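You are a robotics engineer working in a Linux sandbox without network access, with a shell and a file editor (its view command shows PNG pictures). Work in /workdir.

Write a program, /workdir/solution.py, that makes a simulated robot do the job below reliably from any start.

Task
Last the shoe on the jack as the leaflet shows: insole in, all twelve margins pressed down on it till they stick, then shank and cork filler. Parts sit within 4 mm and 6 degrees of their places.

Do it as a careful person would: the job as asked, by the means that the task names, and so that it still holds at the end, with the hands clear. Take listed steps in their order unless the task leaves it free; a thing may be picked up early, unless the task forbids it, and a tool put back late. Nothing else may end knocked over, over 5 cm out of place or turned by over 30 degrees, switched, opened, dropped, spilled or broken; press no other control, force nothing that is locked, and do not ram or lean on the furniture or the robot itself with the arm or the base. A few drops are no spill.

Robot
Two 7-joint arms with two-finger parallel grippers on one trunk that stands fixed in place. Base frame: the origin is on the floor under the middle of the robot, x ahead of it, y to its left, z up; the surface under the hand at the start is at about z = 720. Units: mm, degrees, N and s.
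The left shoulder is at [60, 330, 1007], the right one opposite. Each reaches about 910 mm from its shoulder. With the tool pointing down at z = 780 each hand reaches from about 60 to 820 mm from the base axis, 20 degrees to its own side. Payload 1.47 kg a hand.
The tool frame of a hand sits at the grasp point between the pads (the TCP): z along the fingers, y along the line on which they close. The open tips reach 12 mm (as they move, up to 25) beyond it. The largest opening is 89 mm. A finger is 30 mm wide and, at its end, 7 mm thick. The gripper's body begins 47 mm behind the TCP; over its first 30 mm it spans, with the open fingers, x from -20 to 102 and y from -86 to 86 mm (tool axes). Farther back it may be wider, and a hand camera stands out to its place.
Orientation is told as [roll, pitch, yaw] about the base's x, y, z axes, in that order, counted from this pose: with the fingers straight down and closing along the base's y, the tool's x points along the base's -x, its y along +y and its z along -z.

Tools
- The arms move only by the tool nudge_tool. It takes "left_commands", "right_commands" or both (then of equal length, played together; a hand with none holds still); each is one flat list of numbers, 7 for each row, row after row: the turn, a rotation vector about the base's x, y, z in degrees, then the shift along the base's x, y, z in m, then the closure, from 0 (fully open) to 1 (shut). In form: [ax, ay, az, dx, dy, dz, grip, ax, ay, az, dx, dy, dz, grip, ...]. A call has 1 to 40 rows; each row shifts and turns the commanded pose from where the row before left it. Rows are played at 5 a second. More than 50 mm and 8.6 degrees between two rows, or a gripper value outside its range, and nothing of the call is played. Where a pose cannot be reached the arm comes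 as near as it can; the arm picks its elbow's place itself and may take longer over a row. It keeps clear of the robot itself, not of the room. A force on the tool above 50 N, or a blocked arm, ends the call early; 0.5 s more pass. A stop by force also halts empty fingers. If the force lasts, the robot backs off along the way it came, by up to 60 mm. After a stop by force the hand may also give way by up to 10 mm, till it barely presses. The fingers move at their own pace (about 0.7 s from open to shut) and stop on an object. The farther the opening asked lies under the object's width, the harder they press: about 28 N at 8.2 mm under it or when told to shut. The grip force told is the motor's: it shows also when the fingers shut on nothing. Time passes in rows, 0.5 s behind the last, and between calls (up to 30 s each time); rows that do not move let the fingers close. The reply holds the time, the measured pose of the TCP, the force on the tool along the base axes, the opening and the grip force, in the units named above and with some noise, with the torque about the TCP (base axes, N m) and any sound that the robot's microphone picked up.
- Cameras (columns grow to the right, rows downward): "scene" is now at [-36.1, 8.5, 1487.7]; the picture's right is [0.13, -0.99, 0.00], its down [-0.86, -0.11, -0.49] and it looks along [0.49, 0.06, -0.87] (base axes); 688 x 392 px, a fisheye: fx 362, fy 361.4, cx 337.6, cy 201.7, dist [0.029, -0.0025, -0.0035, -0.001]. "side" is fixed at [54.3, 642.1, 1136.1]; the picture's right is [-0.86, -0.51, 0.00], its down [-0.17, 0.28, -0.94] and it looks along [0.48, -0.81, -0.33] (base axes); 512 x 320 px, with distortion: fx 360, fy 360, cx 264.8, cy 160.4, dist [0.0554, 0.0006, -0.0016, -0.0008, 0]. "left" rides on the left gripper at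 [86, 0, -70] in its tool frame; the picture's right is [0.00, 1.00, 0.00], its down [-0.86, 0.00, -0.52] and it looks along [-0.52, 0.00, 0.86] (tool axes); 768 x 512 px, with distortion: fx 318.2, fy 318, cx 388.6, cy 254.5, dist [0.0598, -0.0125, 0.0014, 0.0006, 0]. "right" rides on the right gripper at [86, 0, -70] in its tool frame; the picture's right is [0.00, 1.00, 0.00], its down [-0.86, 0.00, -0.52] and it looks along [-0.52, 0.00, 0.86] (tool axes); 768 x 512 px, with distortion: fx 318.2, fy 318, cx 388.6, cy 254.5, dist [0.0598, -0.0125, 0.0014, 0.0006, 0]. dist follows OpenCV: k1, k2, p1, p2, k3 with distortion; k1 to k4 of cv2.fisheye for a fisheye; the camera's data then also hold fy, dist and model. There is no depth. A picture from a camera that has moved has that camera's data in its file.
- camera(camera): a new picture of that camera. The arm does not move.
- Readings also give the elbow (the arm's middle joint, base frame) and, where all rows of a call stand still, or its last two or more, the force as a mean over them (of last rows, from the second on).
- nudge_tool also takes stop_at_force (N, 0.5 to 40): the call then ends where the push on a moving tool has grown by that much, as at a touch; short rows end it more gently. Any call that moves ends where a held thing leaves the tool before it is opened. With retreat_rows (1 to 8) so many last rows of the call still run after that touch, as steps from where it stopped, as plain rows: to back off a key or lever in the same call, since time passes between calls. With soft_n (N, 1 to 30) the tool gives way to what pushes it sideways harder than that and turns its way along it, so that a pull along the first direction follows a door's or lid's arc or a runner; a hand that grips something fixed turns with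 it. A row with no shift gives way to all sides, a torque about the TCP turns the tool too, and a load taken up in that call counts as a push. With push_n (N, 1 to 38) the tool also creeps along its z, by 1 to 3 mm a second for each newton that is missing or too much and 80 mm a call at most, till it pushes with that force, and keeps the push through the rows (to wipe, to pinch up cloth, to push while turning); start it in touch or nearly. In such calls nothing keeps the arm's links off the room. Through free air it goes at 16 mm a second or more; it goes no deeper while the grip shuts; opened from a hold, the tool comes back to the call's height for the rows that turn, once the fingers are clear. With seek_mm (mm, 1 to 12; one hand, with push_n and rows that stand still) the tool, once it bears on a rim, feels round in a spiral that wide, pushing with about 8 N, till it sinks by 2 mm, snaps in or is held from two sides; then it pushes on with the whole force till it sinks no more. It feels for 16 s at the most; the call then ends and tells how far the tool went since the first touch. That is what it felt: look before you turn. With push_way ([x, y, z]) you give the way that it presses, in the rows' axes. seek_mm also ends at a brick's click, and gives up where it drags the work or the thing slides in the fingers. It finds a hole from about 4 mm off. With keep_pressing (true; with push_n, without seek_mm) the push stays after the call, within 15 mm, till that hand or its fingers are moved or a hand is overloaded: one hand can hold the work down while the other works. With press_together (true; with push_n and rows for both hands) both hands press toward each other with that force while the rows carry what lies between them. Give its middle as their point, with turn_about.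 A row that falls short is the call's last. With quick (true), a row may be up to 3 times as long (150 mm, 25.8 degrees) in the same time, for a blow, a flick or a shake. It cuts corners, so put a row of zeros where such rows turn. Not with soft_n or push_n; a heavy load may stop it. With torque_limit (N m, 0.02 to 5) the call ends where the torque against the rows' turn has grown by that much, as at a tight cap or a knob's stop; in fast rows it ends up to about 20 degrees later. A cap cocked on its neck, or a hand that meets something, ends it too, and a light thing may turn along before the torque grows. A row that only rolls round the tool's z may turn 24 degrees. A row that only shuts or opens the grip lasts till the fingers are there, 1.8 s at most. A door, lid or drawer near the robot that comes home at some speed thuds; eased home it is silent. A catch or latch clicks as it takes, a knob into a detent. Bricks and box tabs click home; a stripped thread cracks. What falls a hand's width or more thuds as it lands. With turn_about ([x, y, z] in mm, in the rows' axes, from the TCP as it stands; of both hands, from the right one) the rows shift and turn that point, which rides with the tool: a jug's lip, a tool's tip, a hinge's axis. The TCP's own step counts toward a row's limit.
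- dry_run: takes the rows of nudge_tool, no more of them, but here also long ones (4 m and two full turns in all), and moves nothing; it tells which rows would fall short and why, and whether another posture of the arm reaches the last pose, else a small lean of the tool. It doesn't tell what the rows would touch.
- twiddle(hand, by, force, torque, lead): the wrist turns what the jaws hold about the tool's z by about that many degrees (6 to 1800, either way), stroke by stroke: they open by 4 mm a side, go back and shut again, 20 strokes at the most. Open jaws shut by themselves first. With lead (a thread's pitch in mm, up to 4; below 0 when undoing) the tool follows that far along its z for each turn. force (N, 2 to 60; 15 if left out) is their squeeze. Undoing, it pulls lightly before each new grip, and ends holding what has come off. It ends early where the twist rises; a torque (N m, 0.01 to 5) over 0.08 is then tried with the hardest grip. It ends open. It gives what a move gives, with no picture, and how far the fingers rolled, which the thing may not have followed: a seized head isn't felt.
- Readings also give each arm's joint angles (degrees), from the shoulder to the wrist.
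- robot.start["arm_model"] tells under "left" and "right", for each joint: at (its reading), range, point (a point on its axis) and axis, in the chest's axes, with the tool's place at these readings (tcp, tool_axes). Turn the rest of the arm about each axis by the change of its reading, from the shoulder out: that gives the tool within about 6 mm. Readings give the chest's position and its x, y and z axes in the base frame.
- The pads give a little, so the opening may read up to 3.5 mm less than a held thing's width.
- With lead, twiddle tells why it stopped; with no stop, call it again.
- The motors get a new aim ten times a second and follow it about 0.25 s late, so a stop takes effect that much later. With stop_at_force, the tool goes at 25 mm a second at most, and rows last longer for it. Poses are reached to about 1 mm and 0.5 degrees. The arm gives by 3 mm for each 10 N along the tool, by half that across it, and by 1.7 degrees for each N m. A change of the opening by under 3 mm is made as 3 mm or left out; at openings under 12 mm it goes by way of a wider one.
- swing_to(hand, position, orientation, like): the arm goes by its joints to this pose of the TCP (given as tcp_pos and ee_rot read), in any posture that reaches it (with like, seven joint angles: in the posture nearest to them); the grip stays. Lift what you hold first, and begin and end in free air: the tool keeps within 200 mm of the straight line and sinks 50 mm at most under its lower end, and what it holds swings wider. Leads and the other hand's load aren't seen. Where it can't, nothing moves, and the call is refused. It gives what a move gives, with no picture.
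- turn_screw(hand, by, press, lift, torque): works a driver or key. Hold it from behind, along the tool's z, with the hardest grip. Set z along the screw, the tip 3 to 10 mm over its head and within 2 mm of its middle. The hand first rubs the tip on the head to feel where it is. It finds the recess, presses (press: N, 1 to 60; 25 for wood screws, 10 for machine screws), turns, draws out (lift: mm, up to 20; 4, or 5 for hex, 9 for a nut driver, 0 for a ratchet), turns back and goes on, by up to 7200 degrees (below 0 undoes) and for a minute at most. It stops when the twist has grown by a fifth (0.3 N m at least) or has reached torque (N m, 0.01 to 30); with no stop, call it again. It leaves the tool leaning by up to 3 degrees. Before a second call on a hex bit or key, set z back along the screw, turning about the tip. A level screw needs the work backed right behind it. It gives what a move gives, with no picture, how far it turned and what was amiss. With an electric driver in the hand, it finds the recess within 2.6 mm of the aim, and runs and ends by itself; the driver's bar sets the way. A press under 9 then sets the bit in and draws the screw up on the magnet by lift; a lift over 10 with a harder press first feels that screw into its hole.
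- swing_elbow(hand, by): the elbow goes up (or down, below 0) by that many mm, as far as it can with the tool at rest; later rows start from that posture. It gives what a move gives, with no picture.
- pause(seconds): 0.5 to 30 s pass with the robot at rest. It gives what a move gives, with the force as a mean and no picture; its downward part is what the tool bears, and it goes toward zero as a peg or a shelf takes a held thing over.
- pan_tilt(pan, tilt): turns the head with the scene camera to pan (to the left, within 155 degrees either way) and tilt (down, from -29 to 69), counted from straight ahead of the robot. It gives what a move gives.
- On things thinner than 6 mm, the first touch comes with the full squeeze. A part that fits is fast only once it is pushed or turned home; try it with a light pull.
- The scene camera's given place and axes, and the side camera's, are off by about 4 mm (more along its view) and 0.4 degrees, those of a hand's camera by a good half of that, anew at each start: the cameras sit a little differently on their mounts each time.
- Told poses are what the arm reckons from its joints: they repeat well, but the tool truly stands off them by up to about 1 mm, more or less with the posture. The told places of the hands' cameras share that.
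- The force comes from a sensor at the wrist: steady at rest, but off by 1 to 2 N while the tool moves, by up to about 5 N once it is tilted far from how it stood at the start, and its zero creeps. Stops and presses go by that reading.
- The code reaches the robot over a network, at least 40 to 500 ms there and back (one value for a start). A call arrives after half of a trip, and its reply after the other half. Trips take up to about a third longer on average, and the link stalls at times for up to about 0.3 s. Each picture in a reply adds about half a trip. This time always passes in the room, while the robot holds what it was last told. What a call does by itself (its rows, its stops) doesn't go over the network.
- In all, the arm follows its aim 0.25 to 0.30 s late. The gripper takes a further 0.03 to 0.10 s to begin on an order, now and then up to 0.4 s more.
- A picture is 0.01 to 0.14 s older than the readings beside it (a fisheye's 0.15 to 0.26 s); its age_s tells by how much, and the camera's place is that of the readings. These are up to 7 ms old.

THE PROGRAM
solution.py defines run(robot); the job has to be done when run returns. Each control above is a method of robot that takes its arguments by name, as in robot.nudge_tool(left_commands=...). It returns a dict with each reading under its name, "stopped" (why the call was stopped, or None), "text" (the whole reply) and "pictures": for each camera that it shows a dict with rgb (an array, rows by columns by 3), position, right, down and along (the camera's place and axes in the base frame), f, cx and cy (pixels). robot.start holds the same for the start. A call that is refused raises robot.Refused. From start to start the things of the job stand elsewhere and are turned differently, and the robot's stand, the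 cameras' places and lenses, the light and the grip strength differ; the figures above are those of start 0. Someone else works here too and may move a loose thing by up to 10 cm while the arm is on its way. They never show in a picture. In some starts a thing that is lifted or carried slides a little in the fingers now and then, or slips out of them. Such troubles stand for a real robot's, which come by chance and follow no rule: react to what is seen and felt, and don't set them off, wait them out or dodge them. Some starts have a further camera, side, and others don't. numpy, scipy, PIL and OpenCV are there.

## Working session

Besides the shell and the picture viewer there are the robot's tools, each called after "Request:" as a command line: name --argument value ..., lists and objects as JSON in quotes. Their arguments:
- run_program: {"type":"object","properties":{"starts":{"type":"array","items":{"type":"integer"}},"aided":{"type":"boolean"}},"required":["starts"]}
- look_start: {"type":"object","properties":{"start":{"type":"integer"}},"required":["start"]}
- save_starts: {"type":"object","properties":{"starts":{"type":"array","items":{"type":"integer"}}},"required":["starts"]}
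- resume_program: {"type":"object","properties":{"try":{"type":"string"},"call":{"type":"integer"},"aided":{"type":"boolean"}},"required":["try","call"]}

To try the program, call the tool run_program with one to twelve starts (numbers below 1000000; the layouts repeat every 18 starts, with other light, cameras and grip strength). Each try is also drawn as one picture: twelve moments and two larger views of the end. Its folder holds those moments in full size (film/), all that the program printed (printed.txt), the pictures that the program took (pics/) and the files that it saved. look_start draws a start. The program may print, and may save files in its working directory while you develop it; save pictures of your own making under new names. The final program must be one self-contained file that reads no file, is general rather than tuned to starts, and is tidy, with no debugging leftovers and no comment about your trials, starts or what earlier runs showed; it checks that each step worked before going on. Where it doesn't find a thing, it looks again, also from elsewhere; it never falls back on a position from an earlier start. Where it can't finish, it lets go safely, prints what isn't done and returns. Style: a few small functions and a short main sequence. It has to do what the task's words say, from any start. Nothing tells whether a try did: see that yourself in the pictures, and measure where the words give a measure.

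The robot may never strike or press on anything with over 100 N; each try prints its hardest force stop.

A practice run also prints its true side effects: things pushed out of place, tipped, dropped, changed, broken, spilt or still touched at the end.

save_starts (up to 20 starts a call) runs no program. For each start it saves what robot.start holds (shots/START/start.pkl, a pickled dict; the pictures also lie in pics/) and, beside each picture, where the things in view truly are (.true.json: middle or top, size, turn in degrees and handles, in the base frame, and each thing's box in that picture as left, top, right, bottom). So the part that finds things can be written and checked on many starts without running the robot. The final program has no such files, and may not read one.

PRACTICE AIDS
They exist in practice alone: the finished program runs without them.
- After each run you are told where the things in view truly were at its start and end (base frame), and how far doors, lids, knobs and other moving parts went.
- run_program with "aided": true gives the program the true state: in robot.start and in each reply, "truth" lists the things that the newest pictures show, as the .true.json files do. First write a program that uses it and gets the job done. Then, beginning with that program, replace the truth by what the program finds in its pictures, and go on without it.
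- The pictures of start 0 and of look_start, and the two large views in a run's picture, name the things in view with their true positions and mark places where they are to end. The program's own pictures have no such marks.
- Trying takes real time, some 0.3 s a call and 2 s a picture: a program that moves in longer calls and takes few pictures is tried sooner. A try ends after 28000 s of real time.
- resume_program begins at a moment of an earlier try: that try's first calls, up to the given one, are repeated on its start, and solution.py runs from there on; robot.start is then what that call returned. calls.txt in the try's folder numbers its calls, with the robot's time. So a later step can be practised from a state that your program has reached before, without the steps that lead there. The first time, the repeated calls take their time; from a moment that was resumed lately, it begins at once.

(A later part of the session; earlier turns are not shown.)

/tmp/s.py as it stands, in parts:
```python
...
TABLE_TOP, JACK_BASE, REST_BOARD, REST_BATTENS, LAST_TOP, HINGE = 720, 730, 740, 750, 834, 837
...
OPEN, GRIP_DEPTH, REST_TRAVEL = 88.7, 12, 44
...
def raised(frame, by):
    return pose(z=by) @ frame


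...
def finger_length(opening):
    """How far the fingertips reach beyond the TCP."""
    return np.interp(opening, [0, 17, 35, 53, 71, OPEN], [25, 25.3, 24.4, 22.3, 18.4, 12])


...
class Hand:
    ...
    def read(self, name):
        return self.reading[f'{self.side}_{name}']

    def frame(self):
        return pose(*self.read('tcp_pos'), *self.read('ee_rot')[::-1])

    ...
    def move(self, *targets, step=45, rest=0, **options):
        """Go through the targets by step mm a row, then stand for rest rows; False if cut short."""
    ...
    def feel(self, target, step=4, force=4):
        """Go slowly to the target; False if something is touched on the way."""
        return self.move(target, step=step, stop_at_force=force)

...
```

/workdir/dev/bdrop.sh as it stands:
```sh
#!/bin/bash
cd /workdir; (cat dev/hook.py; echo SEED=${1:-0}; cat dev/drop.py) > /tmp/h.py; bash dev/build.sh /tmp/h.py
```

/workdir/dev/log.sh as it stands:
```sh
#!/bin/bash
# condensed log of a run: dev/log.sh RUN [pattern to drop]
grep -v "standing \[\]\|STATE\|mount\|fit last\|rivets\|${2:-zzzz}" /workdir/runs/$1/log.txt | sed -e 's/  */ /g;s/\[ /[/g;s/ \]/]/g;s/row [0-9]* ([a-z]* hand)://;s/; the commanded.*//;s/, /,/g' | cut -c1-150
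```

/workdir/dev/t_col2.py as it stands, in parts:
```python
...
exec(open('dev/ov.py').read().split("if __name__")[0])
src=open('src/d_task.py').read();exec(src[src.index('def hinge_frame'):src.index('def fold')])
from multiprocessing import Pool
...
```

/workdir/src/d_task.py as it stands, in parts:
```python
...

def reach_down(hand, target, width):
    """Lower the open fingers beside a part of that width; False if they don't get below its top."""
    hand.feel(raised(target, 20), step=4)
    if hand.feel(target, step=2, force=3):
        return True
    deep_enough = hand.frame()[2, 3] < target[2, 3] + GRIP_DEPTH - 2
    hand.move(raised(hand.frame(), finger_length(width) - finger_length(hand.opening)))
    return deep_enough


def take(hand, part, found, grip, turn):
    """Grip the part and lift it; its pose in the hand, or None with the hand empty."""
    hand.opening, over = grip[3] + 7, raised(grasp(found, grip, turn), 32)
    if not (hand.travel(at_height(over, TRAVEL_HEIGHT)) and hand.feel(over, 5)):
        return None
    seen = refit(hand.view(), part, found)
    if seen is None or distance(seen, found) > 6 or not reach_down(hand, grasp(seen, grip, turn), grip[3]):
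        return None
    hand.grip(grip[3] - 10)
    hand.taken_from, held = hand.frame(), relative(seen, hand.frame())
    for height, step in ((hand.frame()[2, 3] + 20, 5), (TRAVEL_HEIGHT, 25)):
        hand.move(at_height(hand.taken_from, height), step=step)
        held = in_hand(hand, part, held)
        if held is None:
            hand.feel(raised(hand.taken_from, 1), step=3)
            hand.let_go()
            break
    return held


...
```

Request:
run_program --starts '[11,1,15,17]' --aided true

```text
start 11: the program ran to its end; ended at 1155 s after 645 calls; force stops 0; side effects: none; picture: runs/045_start11/film.png
truly, at the start (base frame, mm): riveted insole board middle [348.0, 202.0, 754.0], turned -26.0 degrees; wooden shank middle [333.0, -71.0, 752.0], turned -31.0 degrees; cork filler middle [459.0, -147.0, 752.0], turned -31.0 degrees; jack shoe inner waist margin middle [393.0, 58.0, 848.0], turned to 102.0 degrees (shut 0.0, open 102.0); jack shoe inner quarter margin middle [329.0, 59.0, 847.0], turned to 102.0 degrees (shut 0.0, open 102.0); jack shoe outer ball margin middle [464.0, -24.0, 848.0], turned to 102.0 degrees (shut 0.0, open 102.0); jack shoe outer waist margin middle [393.0, -15.0, 847.0], turned to 102.0 degrees (shut 0.0, open 102.0); jack shoe inner ball margin middle [462.0, 72.0, 849.0], turned to 102.0 degrees (shut 0.0, open 102.0); jack shoe inner heel corner margin middle [284.0, 56.0, 847.0], turned to 102.0 degrees (shut 0.0, open 102.0); jack shoe outer quarter margin middle [328.0, -11.0, 846.0], turned to 102.0 degrees (shut 0.0, open 102.0); jack shoe heel back margin middle [266.0, 25.0, 847.0], turned to 102.0 degrees (shut 0.0, open 102.0); jack shoe outer toe margin middle [525.0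, -8.0, 847.0], turned to 102.0 degrees (shut 0.0, open 102.0); jack shoe outer heel corner margin middle [284.0, -5.0, 847.0], turned to 102.0 degrees (shut 0.0, open 102.0); jack shoe inner toe margin middle [525.0, 64.0, 847.0], turned to 102.0 degrees (shut 0.0, open 102.0); filler rest middle [402.0, -112.0, 735.0], turned -31.0 degrees; jack shoe toe tip margin middle [558.0, 28.0, 846.0], turned to 102.0 degrees (shut 0.0, open 102.0)
truly, at the end (base frame, mm): riveted insole board middle [413.0, 24.0, 838.0], turned 0.0 degrees; wooden shank middle [376.0, 23.0, 839.0], turned 0.0 degrees; cork filler middle [485.0, 24.0, 839.0], turned 0.0 degrees; insole rest middle [352.0, 243.0, 735.0], turned -26.0 degrees; jack shoe inner quarter margin middle [328.0, 46.0, 839.0], turned to 0.5 degrees (shut 0.0, open 102.0); jack shoe inner heel corner margin middle [291.0, 43.0, 839.0], turned to 0.5 degrees (shut 0.0, open 102.0); jack shoe inner waist margin middle [394.0, 43.0, 839.0], turned to 0.5 degrees (shut 0.0, open 102.0); filler rest middle [435.0, -177.0, 735.0], turned -31.0 degrees; jack shoe inner ball margin middle [465.0, 57.0, 839.0], turned to 0.5 degrees (shut 0.0, open 102.0); jack shoe heel back margin middle [280.0, 25.0, 839.0], turned to 0.5 degrees (shut 0.0, open 102.0); jack shoe outer heel corner margin middle [291.0, 7.0, 839.0], turned to 0.5 degrees (shut 0.0, open 102.0); jack shoe outer quarter margin middle [329.0, 2.0, 839.0], turned to 0.5 degrees (shut 0.0, open 102.0); jack shoe inner toe margin middle [520.0, 52.0, 839.0], turned to 0.5 degrees (shut 0.0, open 102.0); jack shoe outer waist margin middle [394.0, -2.0, 839.0], turned to 0.5 degrees (shut 0.0, open 102.0); jack shoe outer ball margin middle [464.0, -9.0, 839.0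], turned to 0.5 degrees (shut 0.0, open 102.0); lasted black shoe middle [515.0, 640.0, 786.0], turned -90.0 degrees
truly, parts that move: jack shoe inner waist margin turns from 0 (shut) to 102 (open) degrees: 102 at the start, -0 to 102 on the way, 0.5 at the end; jack shoe inner quarter margin turns from 0 (shut) to 102 (open) degrees: 102 at the start, -0 to 102.4 on the way, 0.5 at the end; jack shoe outer ball margin turns from 0 (shut) to 102 (open) degrees: 102 at the start, -0 to 102 on the way, 0.5 at the end; jack shoe outer waist margin turns from 0 (shut) to 102 (open) degrees: 102 at the start, -0 to 102.8 on the way, 0.5 at the end; jack shoe inner ball margin turns from 0 (shut) to 102 (open) degrees: 102 at the start, -0 to 102 on the way, 0.5 at the end; jack shoe inner heel corner margin turns from 0 (shut) to 102 (open) degrees: 102 at the start, -0 to 102 on the way, 0.5 at the end; jack shoe outer quarter margin turns from 0 (shut) to 102 (open) degrees: 102 at the start, -0 to 108.7 on the way, 0.5 at the end; jack shoe heel back margin turns from 0 (shut) to 102 (open) degrees: 102 at the start, -0 to 102 on the way, 0.5 at the end
[]

start 1: the program ran to its end; ended at 753 s after 384 calls; force stops 0; side effects: none; picture: runs/045_start1/film.png
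truly, at the start (base frame, mm): riveted insole board middle [428.0, 123.0, 754.0], turned 16.0 degrees; wooden shank middle [321.0, -200.0, 752.0], turned 16.0 degrees; cork filler middle [463.0, -161.0, 752.0], turned 16.0 degrees; jack shoe inner waist margin middle [393.0, 8.0, 848.0], turned to 102.0 degrees (shut 0.0, open 102.0); jack shoe inner quarter margin middle [329.0, 9.0, 847.0], turned to 102.0 degrees (shut 0.0, open 102.0); jack shoe inner ball margin middle [462.0, 22.0, 849.0], turned to 102.0 degrees (shut 0.0, open 102.0); jack shoe inner heel corner margin middle [284.0, 6.0, 847.0], turned to 102.0 degrees (shut 0.0, open 102.0); jack shoe outer waist margin middle [393.0, -65.0, 847.0], turned to 102.0 degrees (shut 0.0, open 102.0); jack shoe outer quarter margin middle [328.0, -61.0, 846.0], turned to 102.0 degrees (shut 0.0, open 102.0); jack shoe heel back margin middle [266.0, -25.0, 847.0], turned to 102.0 degrees (shut 0.0, open 102.0); jack shoe inner toe margin middle [525.0, 14.0, 847.0], turned to 102.0 degrees (shut 0.0, open 102.0); jack shoe outer heel corner margin middle [284.0, -55.0, 847.0], turned to 102.0 degrees (shut 0.0, open 102.0); jack shoe outer ball margin middle [464.0, -74.0, 848.0], turned to 102.0 degrees (shut 0.0, open 102.0); jack shoe outer toe margin middle [525.0, -58.0, 847.0], turned to 102.0 degrees (shut 0.0, open 102.0); jack shoe toe tip margin middle [558.0, -22.0, 846.0], turned to 102.0 degrees (shut 0.0, open 102.0); insole rest middle [428.0, 123.0, 735.0], turned 16.0 degrees
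truly, at the end (base frame, mm): riveted insole board middle [412.0, -25.0, 838.0], turned 0.0 degrees; wooden shank middle [376.0, -27.0, 839.0], turned 0.0 degrees; cork filler middle [485.0, -25.0, 839.0], turned -1.0 degrees; filler rest middle [402.0, -219.0, 735.0], turned 8.0 degrees; jack shoe outer quarter margin middle [329.0, -48.0, 839.0], turned to 0.5 degrees (shut 0.0, open 102.0); jack shoe outer waist margin middle [394.0, -52.0, 839.0], turned to 0.5 degrees (shut 0.0, open 102.0); jack shoe outer heel corner margin middle [291.0, -43.0, 839.0], turned to 0.6 degrees (shut 0.0, open 102.0); jack shoe outer ball margin middle [464.0, -59.0, 839.0], turned to 0.5 degrees (shut 0.0, open 102.0); insole rest middle [429.0, 161.0, 735.0], turned 18.0 degrees; jack shoe heel back margin middle [280.0, -25.0, 839.0], turned to 0.5 degrees (shut 0.0, open 102.0); lasted black shoe middle [515.0, 590.0, 786.0], turned -90.0 degrees; jack shoe inner heel corner margin middle [291.0, -7.0, 839.0], turned to 0.5 degrees (shut 0.0, open 102.0); jack shoe inner quarter margin middle [328.0, -4.0, 839.0], turned to 0.5 degrees (shut 0.0, open 102.0); jack shoe inner waist margin middle [394.0, -7.0, 839.0], turned to 0.5 degrees (shut 0.0, open 102.0); jack shoe outer toe margin middle [520.0, -47.0, 839.0], turned to 0.5 degrees (shut 0.0, open 102.0); jack shoe inner ball margin middle [465.0, 7.0, 839.0], turned to 0.5 degrees (shut 0.0, open 102.0)
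truly, parts that move: jack shoe inner waist margin turns from 0 (shut) to 102 (open) degrees: 102 at the start, -0 to 106 on the way, 0.5 at the end; jack shoe inner quarter margin turns from 0 (shut) to 102 (open) degrees: 102 at the start, -0 to 111.5 on the way, 0.5 at the end; jack shoe inner ball margin turns from 0 (shut) to 102 (open) degrees: 102 at the start, -0 to 102.4 on the way, 0.5 at the end; jack shoe inner heel corner margin turns from 0 (shut) to 102 (open) degrees: 102 at the start, -0 to 102 on the way, 0.5 at the end; jack shoe outer waist margin turns from 0 (shut) to 102 (open) degrees: 102 at the start, -0 to 102 on the way, 0.5 at the end; jack shoe outer quarter margin turns from 0 (shut) to 102 (open) degrees: 102 at the start, -0 to 102 on the way, 0.5 at the end; jack shoe heel back margin turns from 0 (shut) to 102 (open) degrees: 102 at the start, -0 to 102 on the way, 0.5 at the end; jack shoe inner toe margin turns from 0 (shut) to 102 (open) degrees: 102 at the start, -0 to 102 on the way, 0.5 at the end
[]

start 15: the program ran to its end; ended at 1009 s after 651 calls; force stops 0; side effects: none; picture: runs/045_start15/film.png
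truly, at the start (base frame, mm): riveted insole board middle [417.0, 132.0, 754.0], turned 7.0 degrees; wooden shank middle [397.0, -172.0, 752.0], turned -16.0 degrees; cork filler middle [538.0, -214.0, 752.0], turned -16.0 degrees; jack shoe inner ball margin middle [512.0, -28.0, 849.0], turned to 102.0 degrees (shut 0.0, open 102.0); jack shoe inner waist margin middle [443.0, -42.0, 848.0], turned to 102.0 degrees (shut 0.0, open 102.0); jack shoe inner quarter margin middle [379.0, -41.0, 847.0], turned to 102.0 degrees (shut 0.0, open 102.0); jack shoe inner toe margin middle [575.0, -36.0, 847.0], turned to 102.0 degrees (shut 0.0, open 102.0); jack shoe inner heel corner margin middle [334.0, -44.0, 847.0], turned to 102.0 degrees (shut 0.0, open 102.0); jack shoe outer heel corner margin middle [334.0, -105.0, 847.0], turned to 102.0 degrees (shut 0.0, open 102.0); jack shoe outer quarter margin middle [379.0, -111.0, 846.0], turned to 102.0 degrees (shut 0.0, open 102.0); jack shoe heel back margin middle [316.0, -75.0, 847.0], turned to 102.0 degrees (shut 0.0, open 102.0); jack shoe outer waist margin middle [443.0, -115.0, 847.0], turned to 102.0 degrees (shut 0.0, open 102.0); jack shoe outer ball margin middle [514.0, -124.0, 848.0], turned to 102.0 degrees (shut 0.0, open 102.0); jack shoe toe tip margin middle [608.0, -72.0, 846.0], turned to 102.0 degrees (shut 0.0, open 102.0); insole rest middle [417.0, 132.0, 735.0], turned 7.0 degrees; jack shoe outer toe margin middle [575.0, -108.0, 847.0], turned to 102.0 degrees (shut 0.0, open 102.0)
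truly, at the end (base frame, mm): riveted insole board middle [464.0, -76.0, 838.0], turned 0.0 degrees; wooden shank middle [427.0, -78.0, 839.0], turned 0.0 degrees; cork filler middle [535.0, -76.0, 839.0], turned -5.0 degrees; jack shoe outer quarter margin middle [379.0, -98.0, 839.0], turned to 0.5 degrees (shut 0.0, open 102.0); jack shoe outer heel corner margin middle [341.0, -93.0, 839.0], turned to 0.5 degrees (shut 0.0, open 102.0); jack shoe outer waist margin middle [444.0, -102.0, 839.0], turned to 0.5 degrees (shut 0.0, open 102.0); jack shoe heel back margin middle [330.0, -75.0, 839.0], turned to 0.5 degrees (shut 0.0, open 102.0); jack shoe inner heel corner margin middle [341.0, -57.0, 839.0], turned to 0.5 degrees (shut 0.0, open 102.0); jack shoe inner quarter margin middle [378.0, -54.0, 839.0], turned to 0.5 degrees (shut 0.0, open 102.0); jack shoe outer ball margin middle [514.0, -109.0, 839.0], turned to 0.5 degrees (shut 0.0, open 102.0); insole rest middle [419.0, 174.0, 735.0], turned 10.0 degrees; jack shoe inner waist margin middle [444.0, -57.0, 839.0], turned to 0.5 degrees (shut 0.0, open 102.0); filler rest middle [474.0, -194.0, 735.0], turned -16.0 degrees; lasted black shoe middle [565.0, 540.0, 786.0], turned -90.0 degrees; jack shoe outer toe margin middle [570.0, -97.0, 839.0], turned to 0.5 degrees (shut 0.0, open 102.0); jack shoe inner ball margin middle [515.0, -43.0, 839.0], turned to 0.5 degrees (shut 0.0, open 102.0)
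truly, parts that move: jack shoe inner ball margin turns from 0 (shut) to 102 (open) degrees: 102 at the start, -0 to 102 on the way, 0.5 at the end; jack shoe inner waist margin turns from 0 (shut) to 102 (open) degrees: 102 at the start, -0 to 102 on the way, 0.5 at the end; jack shoe inner quarter margin turns from 0 (shut) to 102 (open) degrees: 102 at the start, -0 to 102 on the way, 0.5 at the end; jack shoe inner toe margin turns from 0 (shut) to 102 (open) degrees: 102 at the start, -0 to 102 on the way, 0.5 at the end; jack shoe inner heel corner margin turns from 0 (shut) to 102 (open) degrees: 102 at the start, -0 to 103.7 on the way, 0.5 at the end; jack shoe outer heel corner margin turns from 0 (shut) to 102 (open) degrees: 102 at the start, -0 to 102.3 on the way, 0.5 at the end; jack shoe outer quarter margin turns from 0 (shut) to 102 (open) degrees: 102 at the start, -0 to 102 on the way, 0.5 at the end; jack shoe heel back margin turns from 0 (shut) to 102 (open) degrees: 102 at the start, -0 to 102 on the way, 0.5 at the end
['Not done: cork filler (the cork filler is not in its place)\n']

start 17: the program ran to its end; ended at 453 s after 294 calls; force stops 0; side effects: none; picture: runs/045_start17/film.png
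truly, at the start (base frame, mm): riveted insole board middle [445.0, 53.0, 754.0], turned -6.0 degrees; wooden shank middle [330.0, -318.0, 752.0], turned 14.0 degrees; cork filler middle [473.0, -283.0, 752.0], turned 14.0 degrees; jack shoe inner quarter margin middle [379.0, -91.0, 847.0], turned to 102.0 degrees (shut 0.0, open 102.0); jack shoe inner waist margin middle [443.0, -92.0, 848.0], turned to 102.0 degrees (shut 0.0, open 102.0); jack shoe inner heel corner margin middle [334.0, -94.0, 847.0], turned to 102.0 degrees (shut 0.0, open 102.0); jack shoe inner ball margin middle [512.0, -78.0, 849.0], turned to 102.0 degrees (shut 0.0, open 102.0); jack shoe heel back margin middle [316.0, -125.0, 847.0], turned to 102.0 degrees (shut 0.0, open 102.0); jack shoe outer quarter margin middle [379.0, -161.0, 846.0], turned to 102.0 degrees (shut 0.0, open 102.0); jack shoe outer heel corner margin middle [334.0, -155.0, 847.0], turned to 102.0 degrees (shut 0.0, open 102.0); jack shoe outer waist margin middle [443.0, -165.0, 847.0], turned to 102.0 degrees (shut 0.0, open 102.0); jack shoe inner toe margin middle [575.0, -86.0, 847.0], turned to 102.0 degrees (shut 0.0, open 102.0); jack shoe outer ball margin middle [514.0, -174.0, 848.0], turned to 102.0 degrees (shut 0.0, open 102.0); jack shoe outer toe margin middle [575.0, -158.0, 847.0], turned to 102.0 degrees (shut 0.0, open 102.0); jack shoe toe tip margin middle [608.0, -122.0, 846.0], turned to 102.0 degrees (shut 0.0, open 102.0); insole rest middle [445.0, 54.0, 735.0], turned -6.0 degrees
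truly, at the end (base frame, mm): riveted insole board middle [462.0, -125.0, 838.0], turned 1.0 degrees; wooden shank middle [425.0, -127.0, 839.0], turned 1.0 degrees; cork filler middle [536.0, -126.0, 839.0], turned -1.0 degrees; jack shoe outer heel corner margin middle [341.0, -143.0, 839.0], turned to 0.5 degrees (shut 0.0, open 102.0); jack shoe outer quarter margin middle [379.0, -148.0, 839.0], turned to 0.5 degrees (shut 0.0, open 102.0); jack shoe heel back margin middle [330.0, -125.0, 839.0], turned to 0.5 degrees (shut 0.0, open 102.0); jack shoe outer waist margin middle [444.0, -152.0, 839.0], turned to 0.5 degrees (shut 0.0, open 102.0); jack shoe inner heel corner margin middle [341.0, -107.0, 839.0], turned to 0.5 degrees (shut 0.0, open 102.0); jack shoe inner quarter margin middle [378.0, -104.0, 839.0], turned to 0.5 degrees (shut 0.0, open 102.0); filler rest middle [408.0, -298.0, 735.0], turned 14.0 degrees; jack shoe outer ball margin middle [514.0, -159.0, 839.0], turned to 0.5 degrees (shut 0.0, open 102.0); jack shoe inner waist margin middle [444.0, -107.0, 839.0], turned to 0.5 degrees (shut 0.0, open 102.0); lasted black shoe middle [565.0, 490.0, 786.0], turned -90.0 degrees; jack shoe outer toe margin middle [570.0, -147.0, 839.0], turned to 0.5 degrees (shut 0.0, open 102.0); jack shoe inner ball margin middle [515.0, -93.0, 839.0], turned to 0.5 degrees (shut 0.0, open 102.0); jack shoe inner toe margin middle [570.0, -98.0, 839.0], turned to 0.5 degrees (shut 0.0, open 102.0)
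truly, parts that move: jack shoe inner quarter margin turns from 0 (shut) to 102 (open) degrees: 102 at the start, -0 to 102 on the way, 0.5 at the end; jack shoe inner waist margin turns from 0 (shut) to 102 (open) degrees: 102 at the start, -0 to 115.8 on the way, 0.5 at the end; jack shoe inner heel corner margin turns from 0 (shut) to 102 (open) degrees: 102 at the start, -0 to 102 on the way, 0.5 at the end; jack shoe inner ball margin turns from 0 (shut) to 102 (open) degrees: 102 at the start, -0 to 102 on the way, 0.5 at the end; jack shoe heel back margin turns from 0 (shut) to 102 (open) degrees: 102 at the start, -0 to 102 on the way, 0.5 at the end; jack shoe outer quarter margin turns from 0 (shut) to 102 (open) degrees: 102 at the start, -0 to 102 on the way, 0.5 at the end; jack shoe outer heel corner margin turns from 0 (shut) to 102 (open) degrees: 102 at the start, -0 to 102 on the way, 0.5 at the end; jack shoe outer waist margin turns from 0 (shut) to 102 (open) degrees: 102 at the start, -0 to 115.1 on the way, 0.5 at the end
[]
```

```bash
cd /workdir; grep -h "END" runs/045_*/log.txt; bash dev/log.sh 045_start11 "fit " | grep -v " t [0-9.]* \(left\|right\)"| cut -c1-125 | sed -n '1,200p' | grep -v "recognise insole" | head -70; echo; bash dev/log.sh 045_start15 "fit " | sed -n '/DROP cork/,$p' | cut -c1-125 | head -50
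```

```text
END t747 r(-0.5,0.0 z838 y0 t0) w(0.5,0.4 z839 y0 t0) c(-0.3,0.3 z839 y-1 t0) up []
END t1153 r(0.6,-1.0 z838 y0 t0) w(0.6,0.4 z839 y0 t180) c(-0.2,-0.7 z839 y0 t0) up []
END t1007 r(1.5,-1.0 z838 y0 t0) w(1.5,-0.6 z839 y0 t0) c(-0.3,-0.7 z839 y-5 t0) up []
END t451 r(-0.5,0.0 z838 y1 t0) w(-0.5,0.4 z839 y1 t0) c(0.7,-0.7 z839 y-1 t0) up []
35 plan left -26 0 shift None at [-65.6 177.3 -26.2] clear 83.5 
46 took insole w 55.5 [26.3 5.5 -11.4 2.9 -0.4 0.1]
51 DROP insole at [-46.6 129. 82.2]
58 plan left -110 0 shift None at [-69.2 74.4 -15.] clear 27.6 
72 took insole w 65.2 None
79 plan left -110 0 shift None at [-114.1 86.9 -14.] clear 58.4 
93 took insole w 65.6 None
101 plan NONE [-109.1 76.1 -102.1 -2.1 -1.4 -10.7]
108 rub [347.9 201.9 765. -20. 0. 0.] 8 [0.2 44. 0. 0. 0. 0.]
115 plan left -26 0 shift [-30. 15.] at [-109.4 76.1 -2.] clear -16.3 stuck
122 rub [269.1 104.5 755.9 -2.2 -0.7 -20.] 3 [-29.9 15.1 -0. 0. 0. 0.]
129 plan left -110 0 shift None at [-112.9 77.9 -1.4] clear 38.9 
140 took insole w 59.6 [109.4 -4. -10. -2. -1.4 -11.9]
151 handed insole w 60.4 [68.3 5.1 -9.8 2.6 -0.3 -0.1]
159 put insole True place [413.5 24.8 837.4 0.2 0. 0.]
162 settle insole True
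255 recognise shank up [333.6 -70.8 753.2 -30.9 -0.3 -6.2] shares 0.93 0.00 1 true [333.0,-71.0,752.0] yaw -31.0 tilt 0
256 plan right 0 0 shift [0. -10.] at [-78.5 -95.5 -30.6] clear 0.9 
263 rub [402.2 -111.9 765. -30.9 0. 0.] 8 [-0. -10. -0. 0. 0. 0.]
269 recognise shank up [334.3 -77. 754. -32.2 -0.2 -6.3] shares 0.92 0.00 1 true [334.0,-77.0,752.0] yaw -32.0 tilt 0
270 plan right 0 0 shift None at [-77.8 -101.7 -32.] clear 7.0 
281 took shank w 15.9 [-0.6 1.3 -13.4 0.2 -0.4 -2.5]
286 DROP shank at [-66.9 -72.6 72.5]
292 recognise shank up [356.4 -32.2 731.8 -9.9 6.6 14.] shares 0.95 0.00 1 true [356.0,-32.0,731.0] yaw -10.0 tilt 151
294 plan NONE [-56. -56.8 -102.2 -9.6 6.6 14.]
301 rub [402.2 -119.9 765. -30.9 0. 0.] 8 [-0.2 -34. -0. 0. 0. 0.]
307 recognise shank up [356.8 -36.2 723.1 -4.3 0.2 4.5] shares 1.00 0.00 1 true [356.0,-36.0,722.0] yaw -4.0 tilt 180
308 plan right 0 0 shift [40. -40.] at [-55.5 -60.8 -4.] clear -24.8 
316 rub [348.4 -46.4 747.2 -3.4 2.6 39.9] 3 [39.8 -40.2 0. 0. 0. 0.]
322 recognise shank up [363.4 -41.4 721.6 -4.2 -0.4 4.2] shares 1.00 0.00 1 true [363.0,-41.0,722.0] yaw -4.0 tilt 180
323 plan right 0 0 shift [35. -40.] at [-48.9 -66. -4.] clear -26.7 
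331 rub [356.7 -47.4 747. -3.7 2. 29.9] 3 [34.8 -40.2 0. 0. 0. 0.]
337 recognise shank up [387.2 -65.2 723.5 -3.2 0.6 -2.7] shares 1.00 0.00 1 true [387.0,-65.0,722.0] yaw -3.0 tilt 180
338 plan right 0 0 shift [20. -20.] at [-24.9 -89.7 -2.9] clear -4.3 
346 rub [383.8 -67.1 749.4 -3. 1. 20.] 3 [19.9 -20.1 0. 0. 0. 0.]
352 recognise shank up [401.9 -76.9 724.5 -2.9 0.7 -10.8] shares 0.97 0.00 1 true [402.0,-77.0,722.0] yaw -3.0 tilt 180
353 plan right 0 0 shift None at [-10.2 -101.3 -2.7] clear 4.2 
359 took shank w 23.6 None
365 recognise shank up [401.6 -77. 725.2 -2.9 0.7 -12.2] shares 0.95 0.00 1 true [402.0,-77.0,722.0] yaw -3.0 tilt 180
366 plan right 0 0 shift None at [-10.5 -101.4 -2.6] clear 4.4 
372 took shank w 22.4 None
378 recognise shank up [401.8 -76.7 724.5 -3. 0.4 -11.3] shares 0.98 0.00 1 true [402.0,-77.0,722.0] yaw -3.0 tilt 180
379 plan right 0 0 shift [10. -10.] at [-10.3 -101.1 -2.7] clear 4.0 stuck
387 rub [401.8 -76.7 749.5 -3. 0. 0.] 3 [10. -10. 0. 0. 0. 0.]
393 recognise shank up [410.9 -85.2 725. -2.8 1.1 -12.1] shares 0.99 0.00 1 true [411.0,-85.0,722.0] yaw -3.0 tilt 180
394 plan right 0 0 shift None at [-1.2 -109.6 -2.5] clear 10.1 
400 took shank w 22.4 None
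406 recognise shank up [410.9 -85.2 724.6 -3. 0.2 -11.5] shares 0.95 0.00 1 true [411.0,-85.0,722.0] yaw -3.0 tilt 180
407 plan right 0 0 shift None at [-1.1 -109.5 -2.7] clear 10.0 
413 took shank w 23.2 None
419 recognise shank up [410.9 -85.2 725.1 -2.9 0.4 -12.6] shares 1.00 0.00 1 true [411.0,-85.0,722.0] yaw -3.0 tilt 180
420 plan right 0 0 shift [15. -5.] at [-1.1 -109.5 -2.6] clear 10.0 stuck
428 rub [410.9 -85.2 750.1 -2.9 0. 0.] 3 [15. -5.1 0. 0. 0. 0.]
434 recognise shank up [422.5 -88.3 724.6 -2.9 0.8 -10.7] shares 0.98 0.00 1 true [422.0,-89.0,722.0] yaw -3.0 tilt 180
435 plan right 0 0 shift None at [10.5 -112.6 -2.6] clear 10.7 
441 took shank w 23.2 None
447 recognise shank up [422.8 -88.3 723.8 -3. 0.4 -10.8] shares 1.00 0.00 1 true [422.0,-89.0,722.0] yaw -3.0 tilt 180
448 plan right 0 0 shift None at [10.7 -112.6 -2.7] clear 10.6 
454 took shank w 22.8 None
460 recognise shank up [422.3 -88.7 725.3 -2.9 0.7 -11.6] shares 1.00 0.00 1 true [422.0,-89.0,722.0] yaw -3.0 tilt 180
461 plan right 0 0 shift [10. -10.] at [10.3 -113. -2.6] clear 11.0 stuck
469 rub [422.3 -88.7 750.3 -2.9 0. 0.] 3 [10. -10. 0. 0. 0. 0.]
475 recognise shank up [430.4 -95.1 724.3 -2.9 0.7 -11.3] shares 0.95 0.00 1 true [430.0,-95.0,722.0] yaw -3.0 tilt 180
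476 plan right 0 0 shift None at [18.4 -119.4 -2.6] clear 16.3 
482 took shank w 22.4 None
488 recognise shank up [430.1 -95.1 724.5 -2.8 0.7 -10.8] shares 0.99 0.00 1 true [430.0,-95.0,722.0] yaw -3.0 tilt 180
489 plan right 0 0 shift None at [18.1 -119.3 -2.5] clear 16.3 
495 took shank w 22.8 None
501 recognise shank up [430.2 -95.1 724.8 -2.9 0.6 -11.] shares 0.99 0.00 1 true [430.0,-95.0,722.0] yaw -3.0 tilt 180
502 plan right 0 0 shift [10. -10.] at [18.2 -119.3 -2.6] clear 16.3 stuck

280 DROP cork filler at [73.3 -8.1 59.1]
286 recognise cork filler up [531.6 -84.4 842.2 -2.9 -1.1 -5.9] shares 0.98 0.69 6 true [532.0,-85.0,841.0] yaw -3.0 tilt 5
287 plan right -7 0 shift None at [68.1 -9.3 -2.7] clear 99.0 
 292 t 444.2 right [525.2,-84.2,862.0] [0.2,0.0,-0.4] F [-0.6,-0.7,0.1] w 54.0  touch 
293 took cork filler w 54.0 None
299 recognise cork filler up [531.4 -84.6 842.7 -2.7 -0.8 -6.] shares 1.00 0.69 6 true [532.0,-85.0,841.0] yaw -3.0 tilt 5
300 plan right -7 0 shift None at [67.9 -9.4 -2.6] clear 99.0 
 305 t 460.3 right [525.6,-83.3,862.0] [-0.1,0.1,-0.4] F [0.2,-0.8,-0.5] w 54.0  touch 
306 took cork filler w 54.0 None
312 recognise cork filler up [531.5 -84.5 842.5 -2.8 -0.9 -5.7] shares 1.00 0.72 6 true [532.0,-85.0,841.0] yaw -3.0 tilt 5
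313 plan right -7 0 shift None at [68. -9.4 -2.7] clear 99.0 stuck
 316 t 476.6 right [531.4,-84.2,868.0] [0.4,0.4,0.2] F [0.5,-0.5,0.0] w 0.0  touch 
 317 t 479.2 right [531.5,-84.1,867.8] [0.4,0.3,0.2] F [-1.5,-1.5,4.0] w 0.0 
 318 t 482.3 right [533.9,-74.6,866.9] [0.0,0.0,2.8] F [-0.2,-1.7,2.5] w 0.0 
319 rub [531.5 -84.5 867.5 0.2 0. 0.] 2.5 [2.6 9.5 -0. 2.8 0. 0.]
 322 t 490.8 right [533.5,-74.9,867.1] [-0.1,-0.1,2.7] F [0.4,-0.4,0.0] w 0.0  touch 
 323 t 493.5 right [534.2,-74.8,866.8] [-0.1,-0.3,2.7] F [-2.0,-1.7,5.0] w 0.0 
324 rub [534. -74.9 866.4 2.8 0. 0.] 4 None
 330 t 503.9 right [532.8,-83.2,867.7] [-0.3,0.0,2.7] F [0.0,-0.5,0.1] w 0.0  touch 
 331 t 506.6 right [533.0,-83.0,867.5] [-0.3,0.0,2.7] F [-0.7,-0.7,2.1] w 0.0 
 332 t 509.6 right [534.6,-74.2,867.0] [-0.2,0.0,5.8] F [-0.3,-1.8,2.6] w 0.0 
333 rub [531.8 -83.4 867.6 2.8 0. 0.] 2.5 [2.3 8.8 -0. 3.3 0. 0.]
 339 t 520.2 right [532.2,-82.3,867.5] [0.1,-0.2,2.8] F [0.0,-0.4,0.1] w 0.0  touch 
 340 t 522.8 right [532.3,-82.2,867.4] [0.1,-0.3,2.8] F [-1.4,-1.2,3.8] w 0.0 
 341 t 526.1 right [534.3,-71.7,866.7] [0.0,-0.2,6.5] F [0.0,-2.1,2.2] w 0.0 
342 rub [532. -83. 867.8 2.8 0. 0.] 2.5 [2.7 10.5 -0. 3.7 0. 0.]
 348 t 536.8 right [532.1,-81.5,867.8] [0.0,0.2,2.9] F [-0.1,-0.7,0.1] w 0.0  touch 
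 349 t 539.4 right [532.3,-81.6,867.7] [0.1,0.1,3.0] F [-0.2,1.0,2.0] w 0.0 
 350 t 542.4 right [534.8,-71.9,866.8] [0.1,0.5,7.0] F [-0.6,-1.6,2.3] w 0.0 
351 rub [532. -82.1 867.5 2.8 0. 0.] 2.5 [2.7 9.6 -0. 4.4 0. 0.]
 357 t 552.9 right [532.3,-81.7,867.8] [0.0,0.1,2.7] F [0.4,-0.8,0.2] w 0.0  touch 
 358 t 555.5 right [532.5,-81.6,867.6] [0.0,0.0,2.7] F [-0.6,-1.2,2.4] w 0.0 
 359 t 558.5 right [534.9,-72.2,866.9] [-0.3,0.0,7.9] F [-0.1,-1.2,2.0] w 0.0 
360 rub [532. -81.5 867.3 2.8 0. 0.] 2.5 [2.8 8.9 -0. 5. 0. 0.]
 366 t 568.7 right [532.2,-80.5,867.5] [0.2,0.1,3.1] F [0.5,-0.6,-0.4] w 0.0  touch 
 367 t 571.4 right [532.0,-80.4,867.3] [0.2,-0.1,3.1] F [1.7,-0.6,1.9] w 0.0 
 368 t 574.2 right [534.5,-71.5,866.6] [-0.2,-0.2,8.4] F [-0.6,-0.6,1.9] w 0.0 
369 rub [532.1 -80.6 867.1 2.8 0. 0.] 2.5 [2.8 8. -0. 5.5 0. 0.]
372 settle cork filler False
378 recognise cork filler up [531.8 -80.1 842.3 -6.4 -1.8 -5.6] shares 1.00 0.66 6 true [533.0,-80.0,841.0] yaw -6.0 tilt 4
379 plan right -7 0 shift None at [68.3 -5. -6.3] clear 99.0 
 384 t 593.0 right [526.0,-78.3,861.9] [0.0,-0.1,-3.6] F [0.6,-0.4,0.3] w 54.0  touch 
385 took cork filler w 54.0 None
391 recognise cork filler up [531.8 -80.2 842.5 -6. -1.1 -5.5] shares 1.00 0.69 6 true [533.0,-80.0,841.0] yaw -6.0 tilt 4
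392 plan right -7 0 shift None at [68.3 -5.1 -5.9] clear 99.0 
 397 t 609.9 right [525.8,-78.5,861.9] [-0.1,0.0,-3.5] F [0.2,-0.6,0.4] w 54.0  touch 
398 took cork filler w 54.0 None
404 recognise cork filler up [532. -80.1 842.1 -6.2 -1.5 -5.4] shares 1.00 0.69 6 true [533.0,-80.0,841.0] yaw -6.0 tilt 4
405 plan right -7 0 shift None at [68.5 -5. -6.1] clear 99.0 stuck
 408 t 625.9 right [532.5,-80.8,867.6] [0.0,0.3,-0.1] F [0.2,-0.3,0.8] w 0.0  touch 
```

```bash
cd /workdir; bash dev/log.sh 045_start11 | sed -n '/^394 plan/,/^420 plan/p' | cut -c1-135
```

```text
394 plan right 0 0 shift None at [-1.2 -109.6 -2.5] clear 10.1 
397 fit shank [411.5 -84.9 723.1 -3. -0.1 -9.] share 0.96 true [411.0,-85.0,722.0] yaw -3.0 tilt 180
397 refit shank [0.7 0.7 -1.8 -0.4 -1.2 3.1]
 399 t 736.8 right [411.5,-84.3,745.3] [0.0,0.1,-2.9] F [0.4,-0.7,0.5] w 22.4  touch 
400 took shank w 22.4 None
406 recognise shank up [410.9 -85.2 724.6 -3. 0.2 -11.5] shares 0.95 0.00 1 true [411.0,-85.0,722.0] yaw -3.0 tilt 180
407 plan right 0 0 shift None at [-1.1 -109.5 -2.7] clear 10.0 
410 fit shank [411.2 -85.3 723.2 -3. -0.1 -7.9] share 0.94 true [411.0,-85.0,722.0] yaw -3.0 tilt 180
410 refit shank [0.3 0.2 -1.4 -0. -0.3 3.6]
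 412 t 757.6 right [412.0,-85.3,745.4] [-0.1,-0.2,-3.0] F [0.7,-0.4,0.4] w 23.2  touch 
413 took shank w 23.2 None
419 recognise shank up [410.9 -85.2 725.1 -2.9 0.4 -12.6] shares 1.00 0.00 1 true [411.0,-85.0,722.0] yaw -3.0 tilt 180
420 plan right 0 0 shift [15. -5.] at [-1.1 -109.5 -2.6] clear 10.0 stuck
```

```bash
cd /workdir; python3 - <<'EOF'
p='src/d_task.py';s=open(p).read()
old=s[s.index('def reach_down('):s.index('def take(')]
new='''def reach_down(hand, target, width):
    """Lower the open fingers beside a part of that width; False if they don't get below its top."""
    hand.feel(raised(target, 20), step=4)
    if hand.feel(target, step=2, force=3):
        return True
    touch, length = hand.frame(), finger_length(hand.opening)
    hand.move(raised(touch, finger_length(width) - length))  # the fingers lengthen as they shut
    return touch[2, 3] < max(target[2, 3] + GRIP_DEPTH - 2, TABLE_TOP + length + 2)


'''
open(p,'w').write(s.replace(old,new))
EOF
bash dev/bdrop.sh 3
```

```text
(no output)
```

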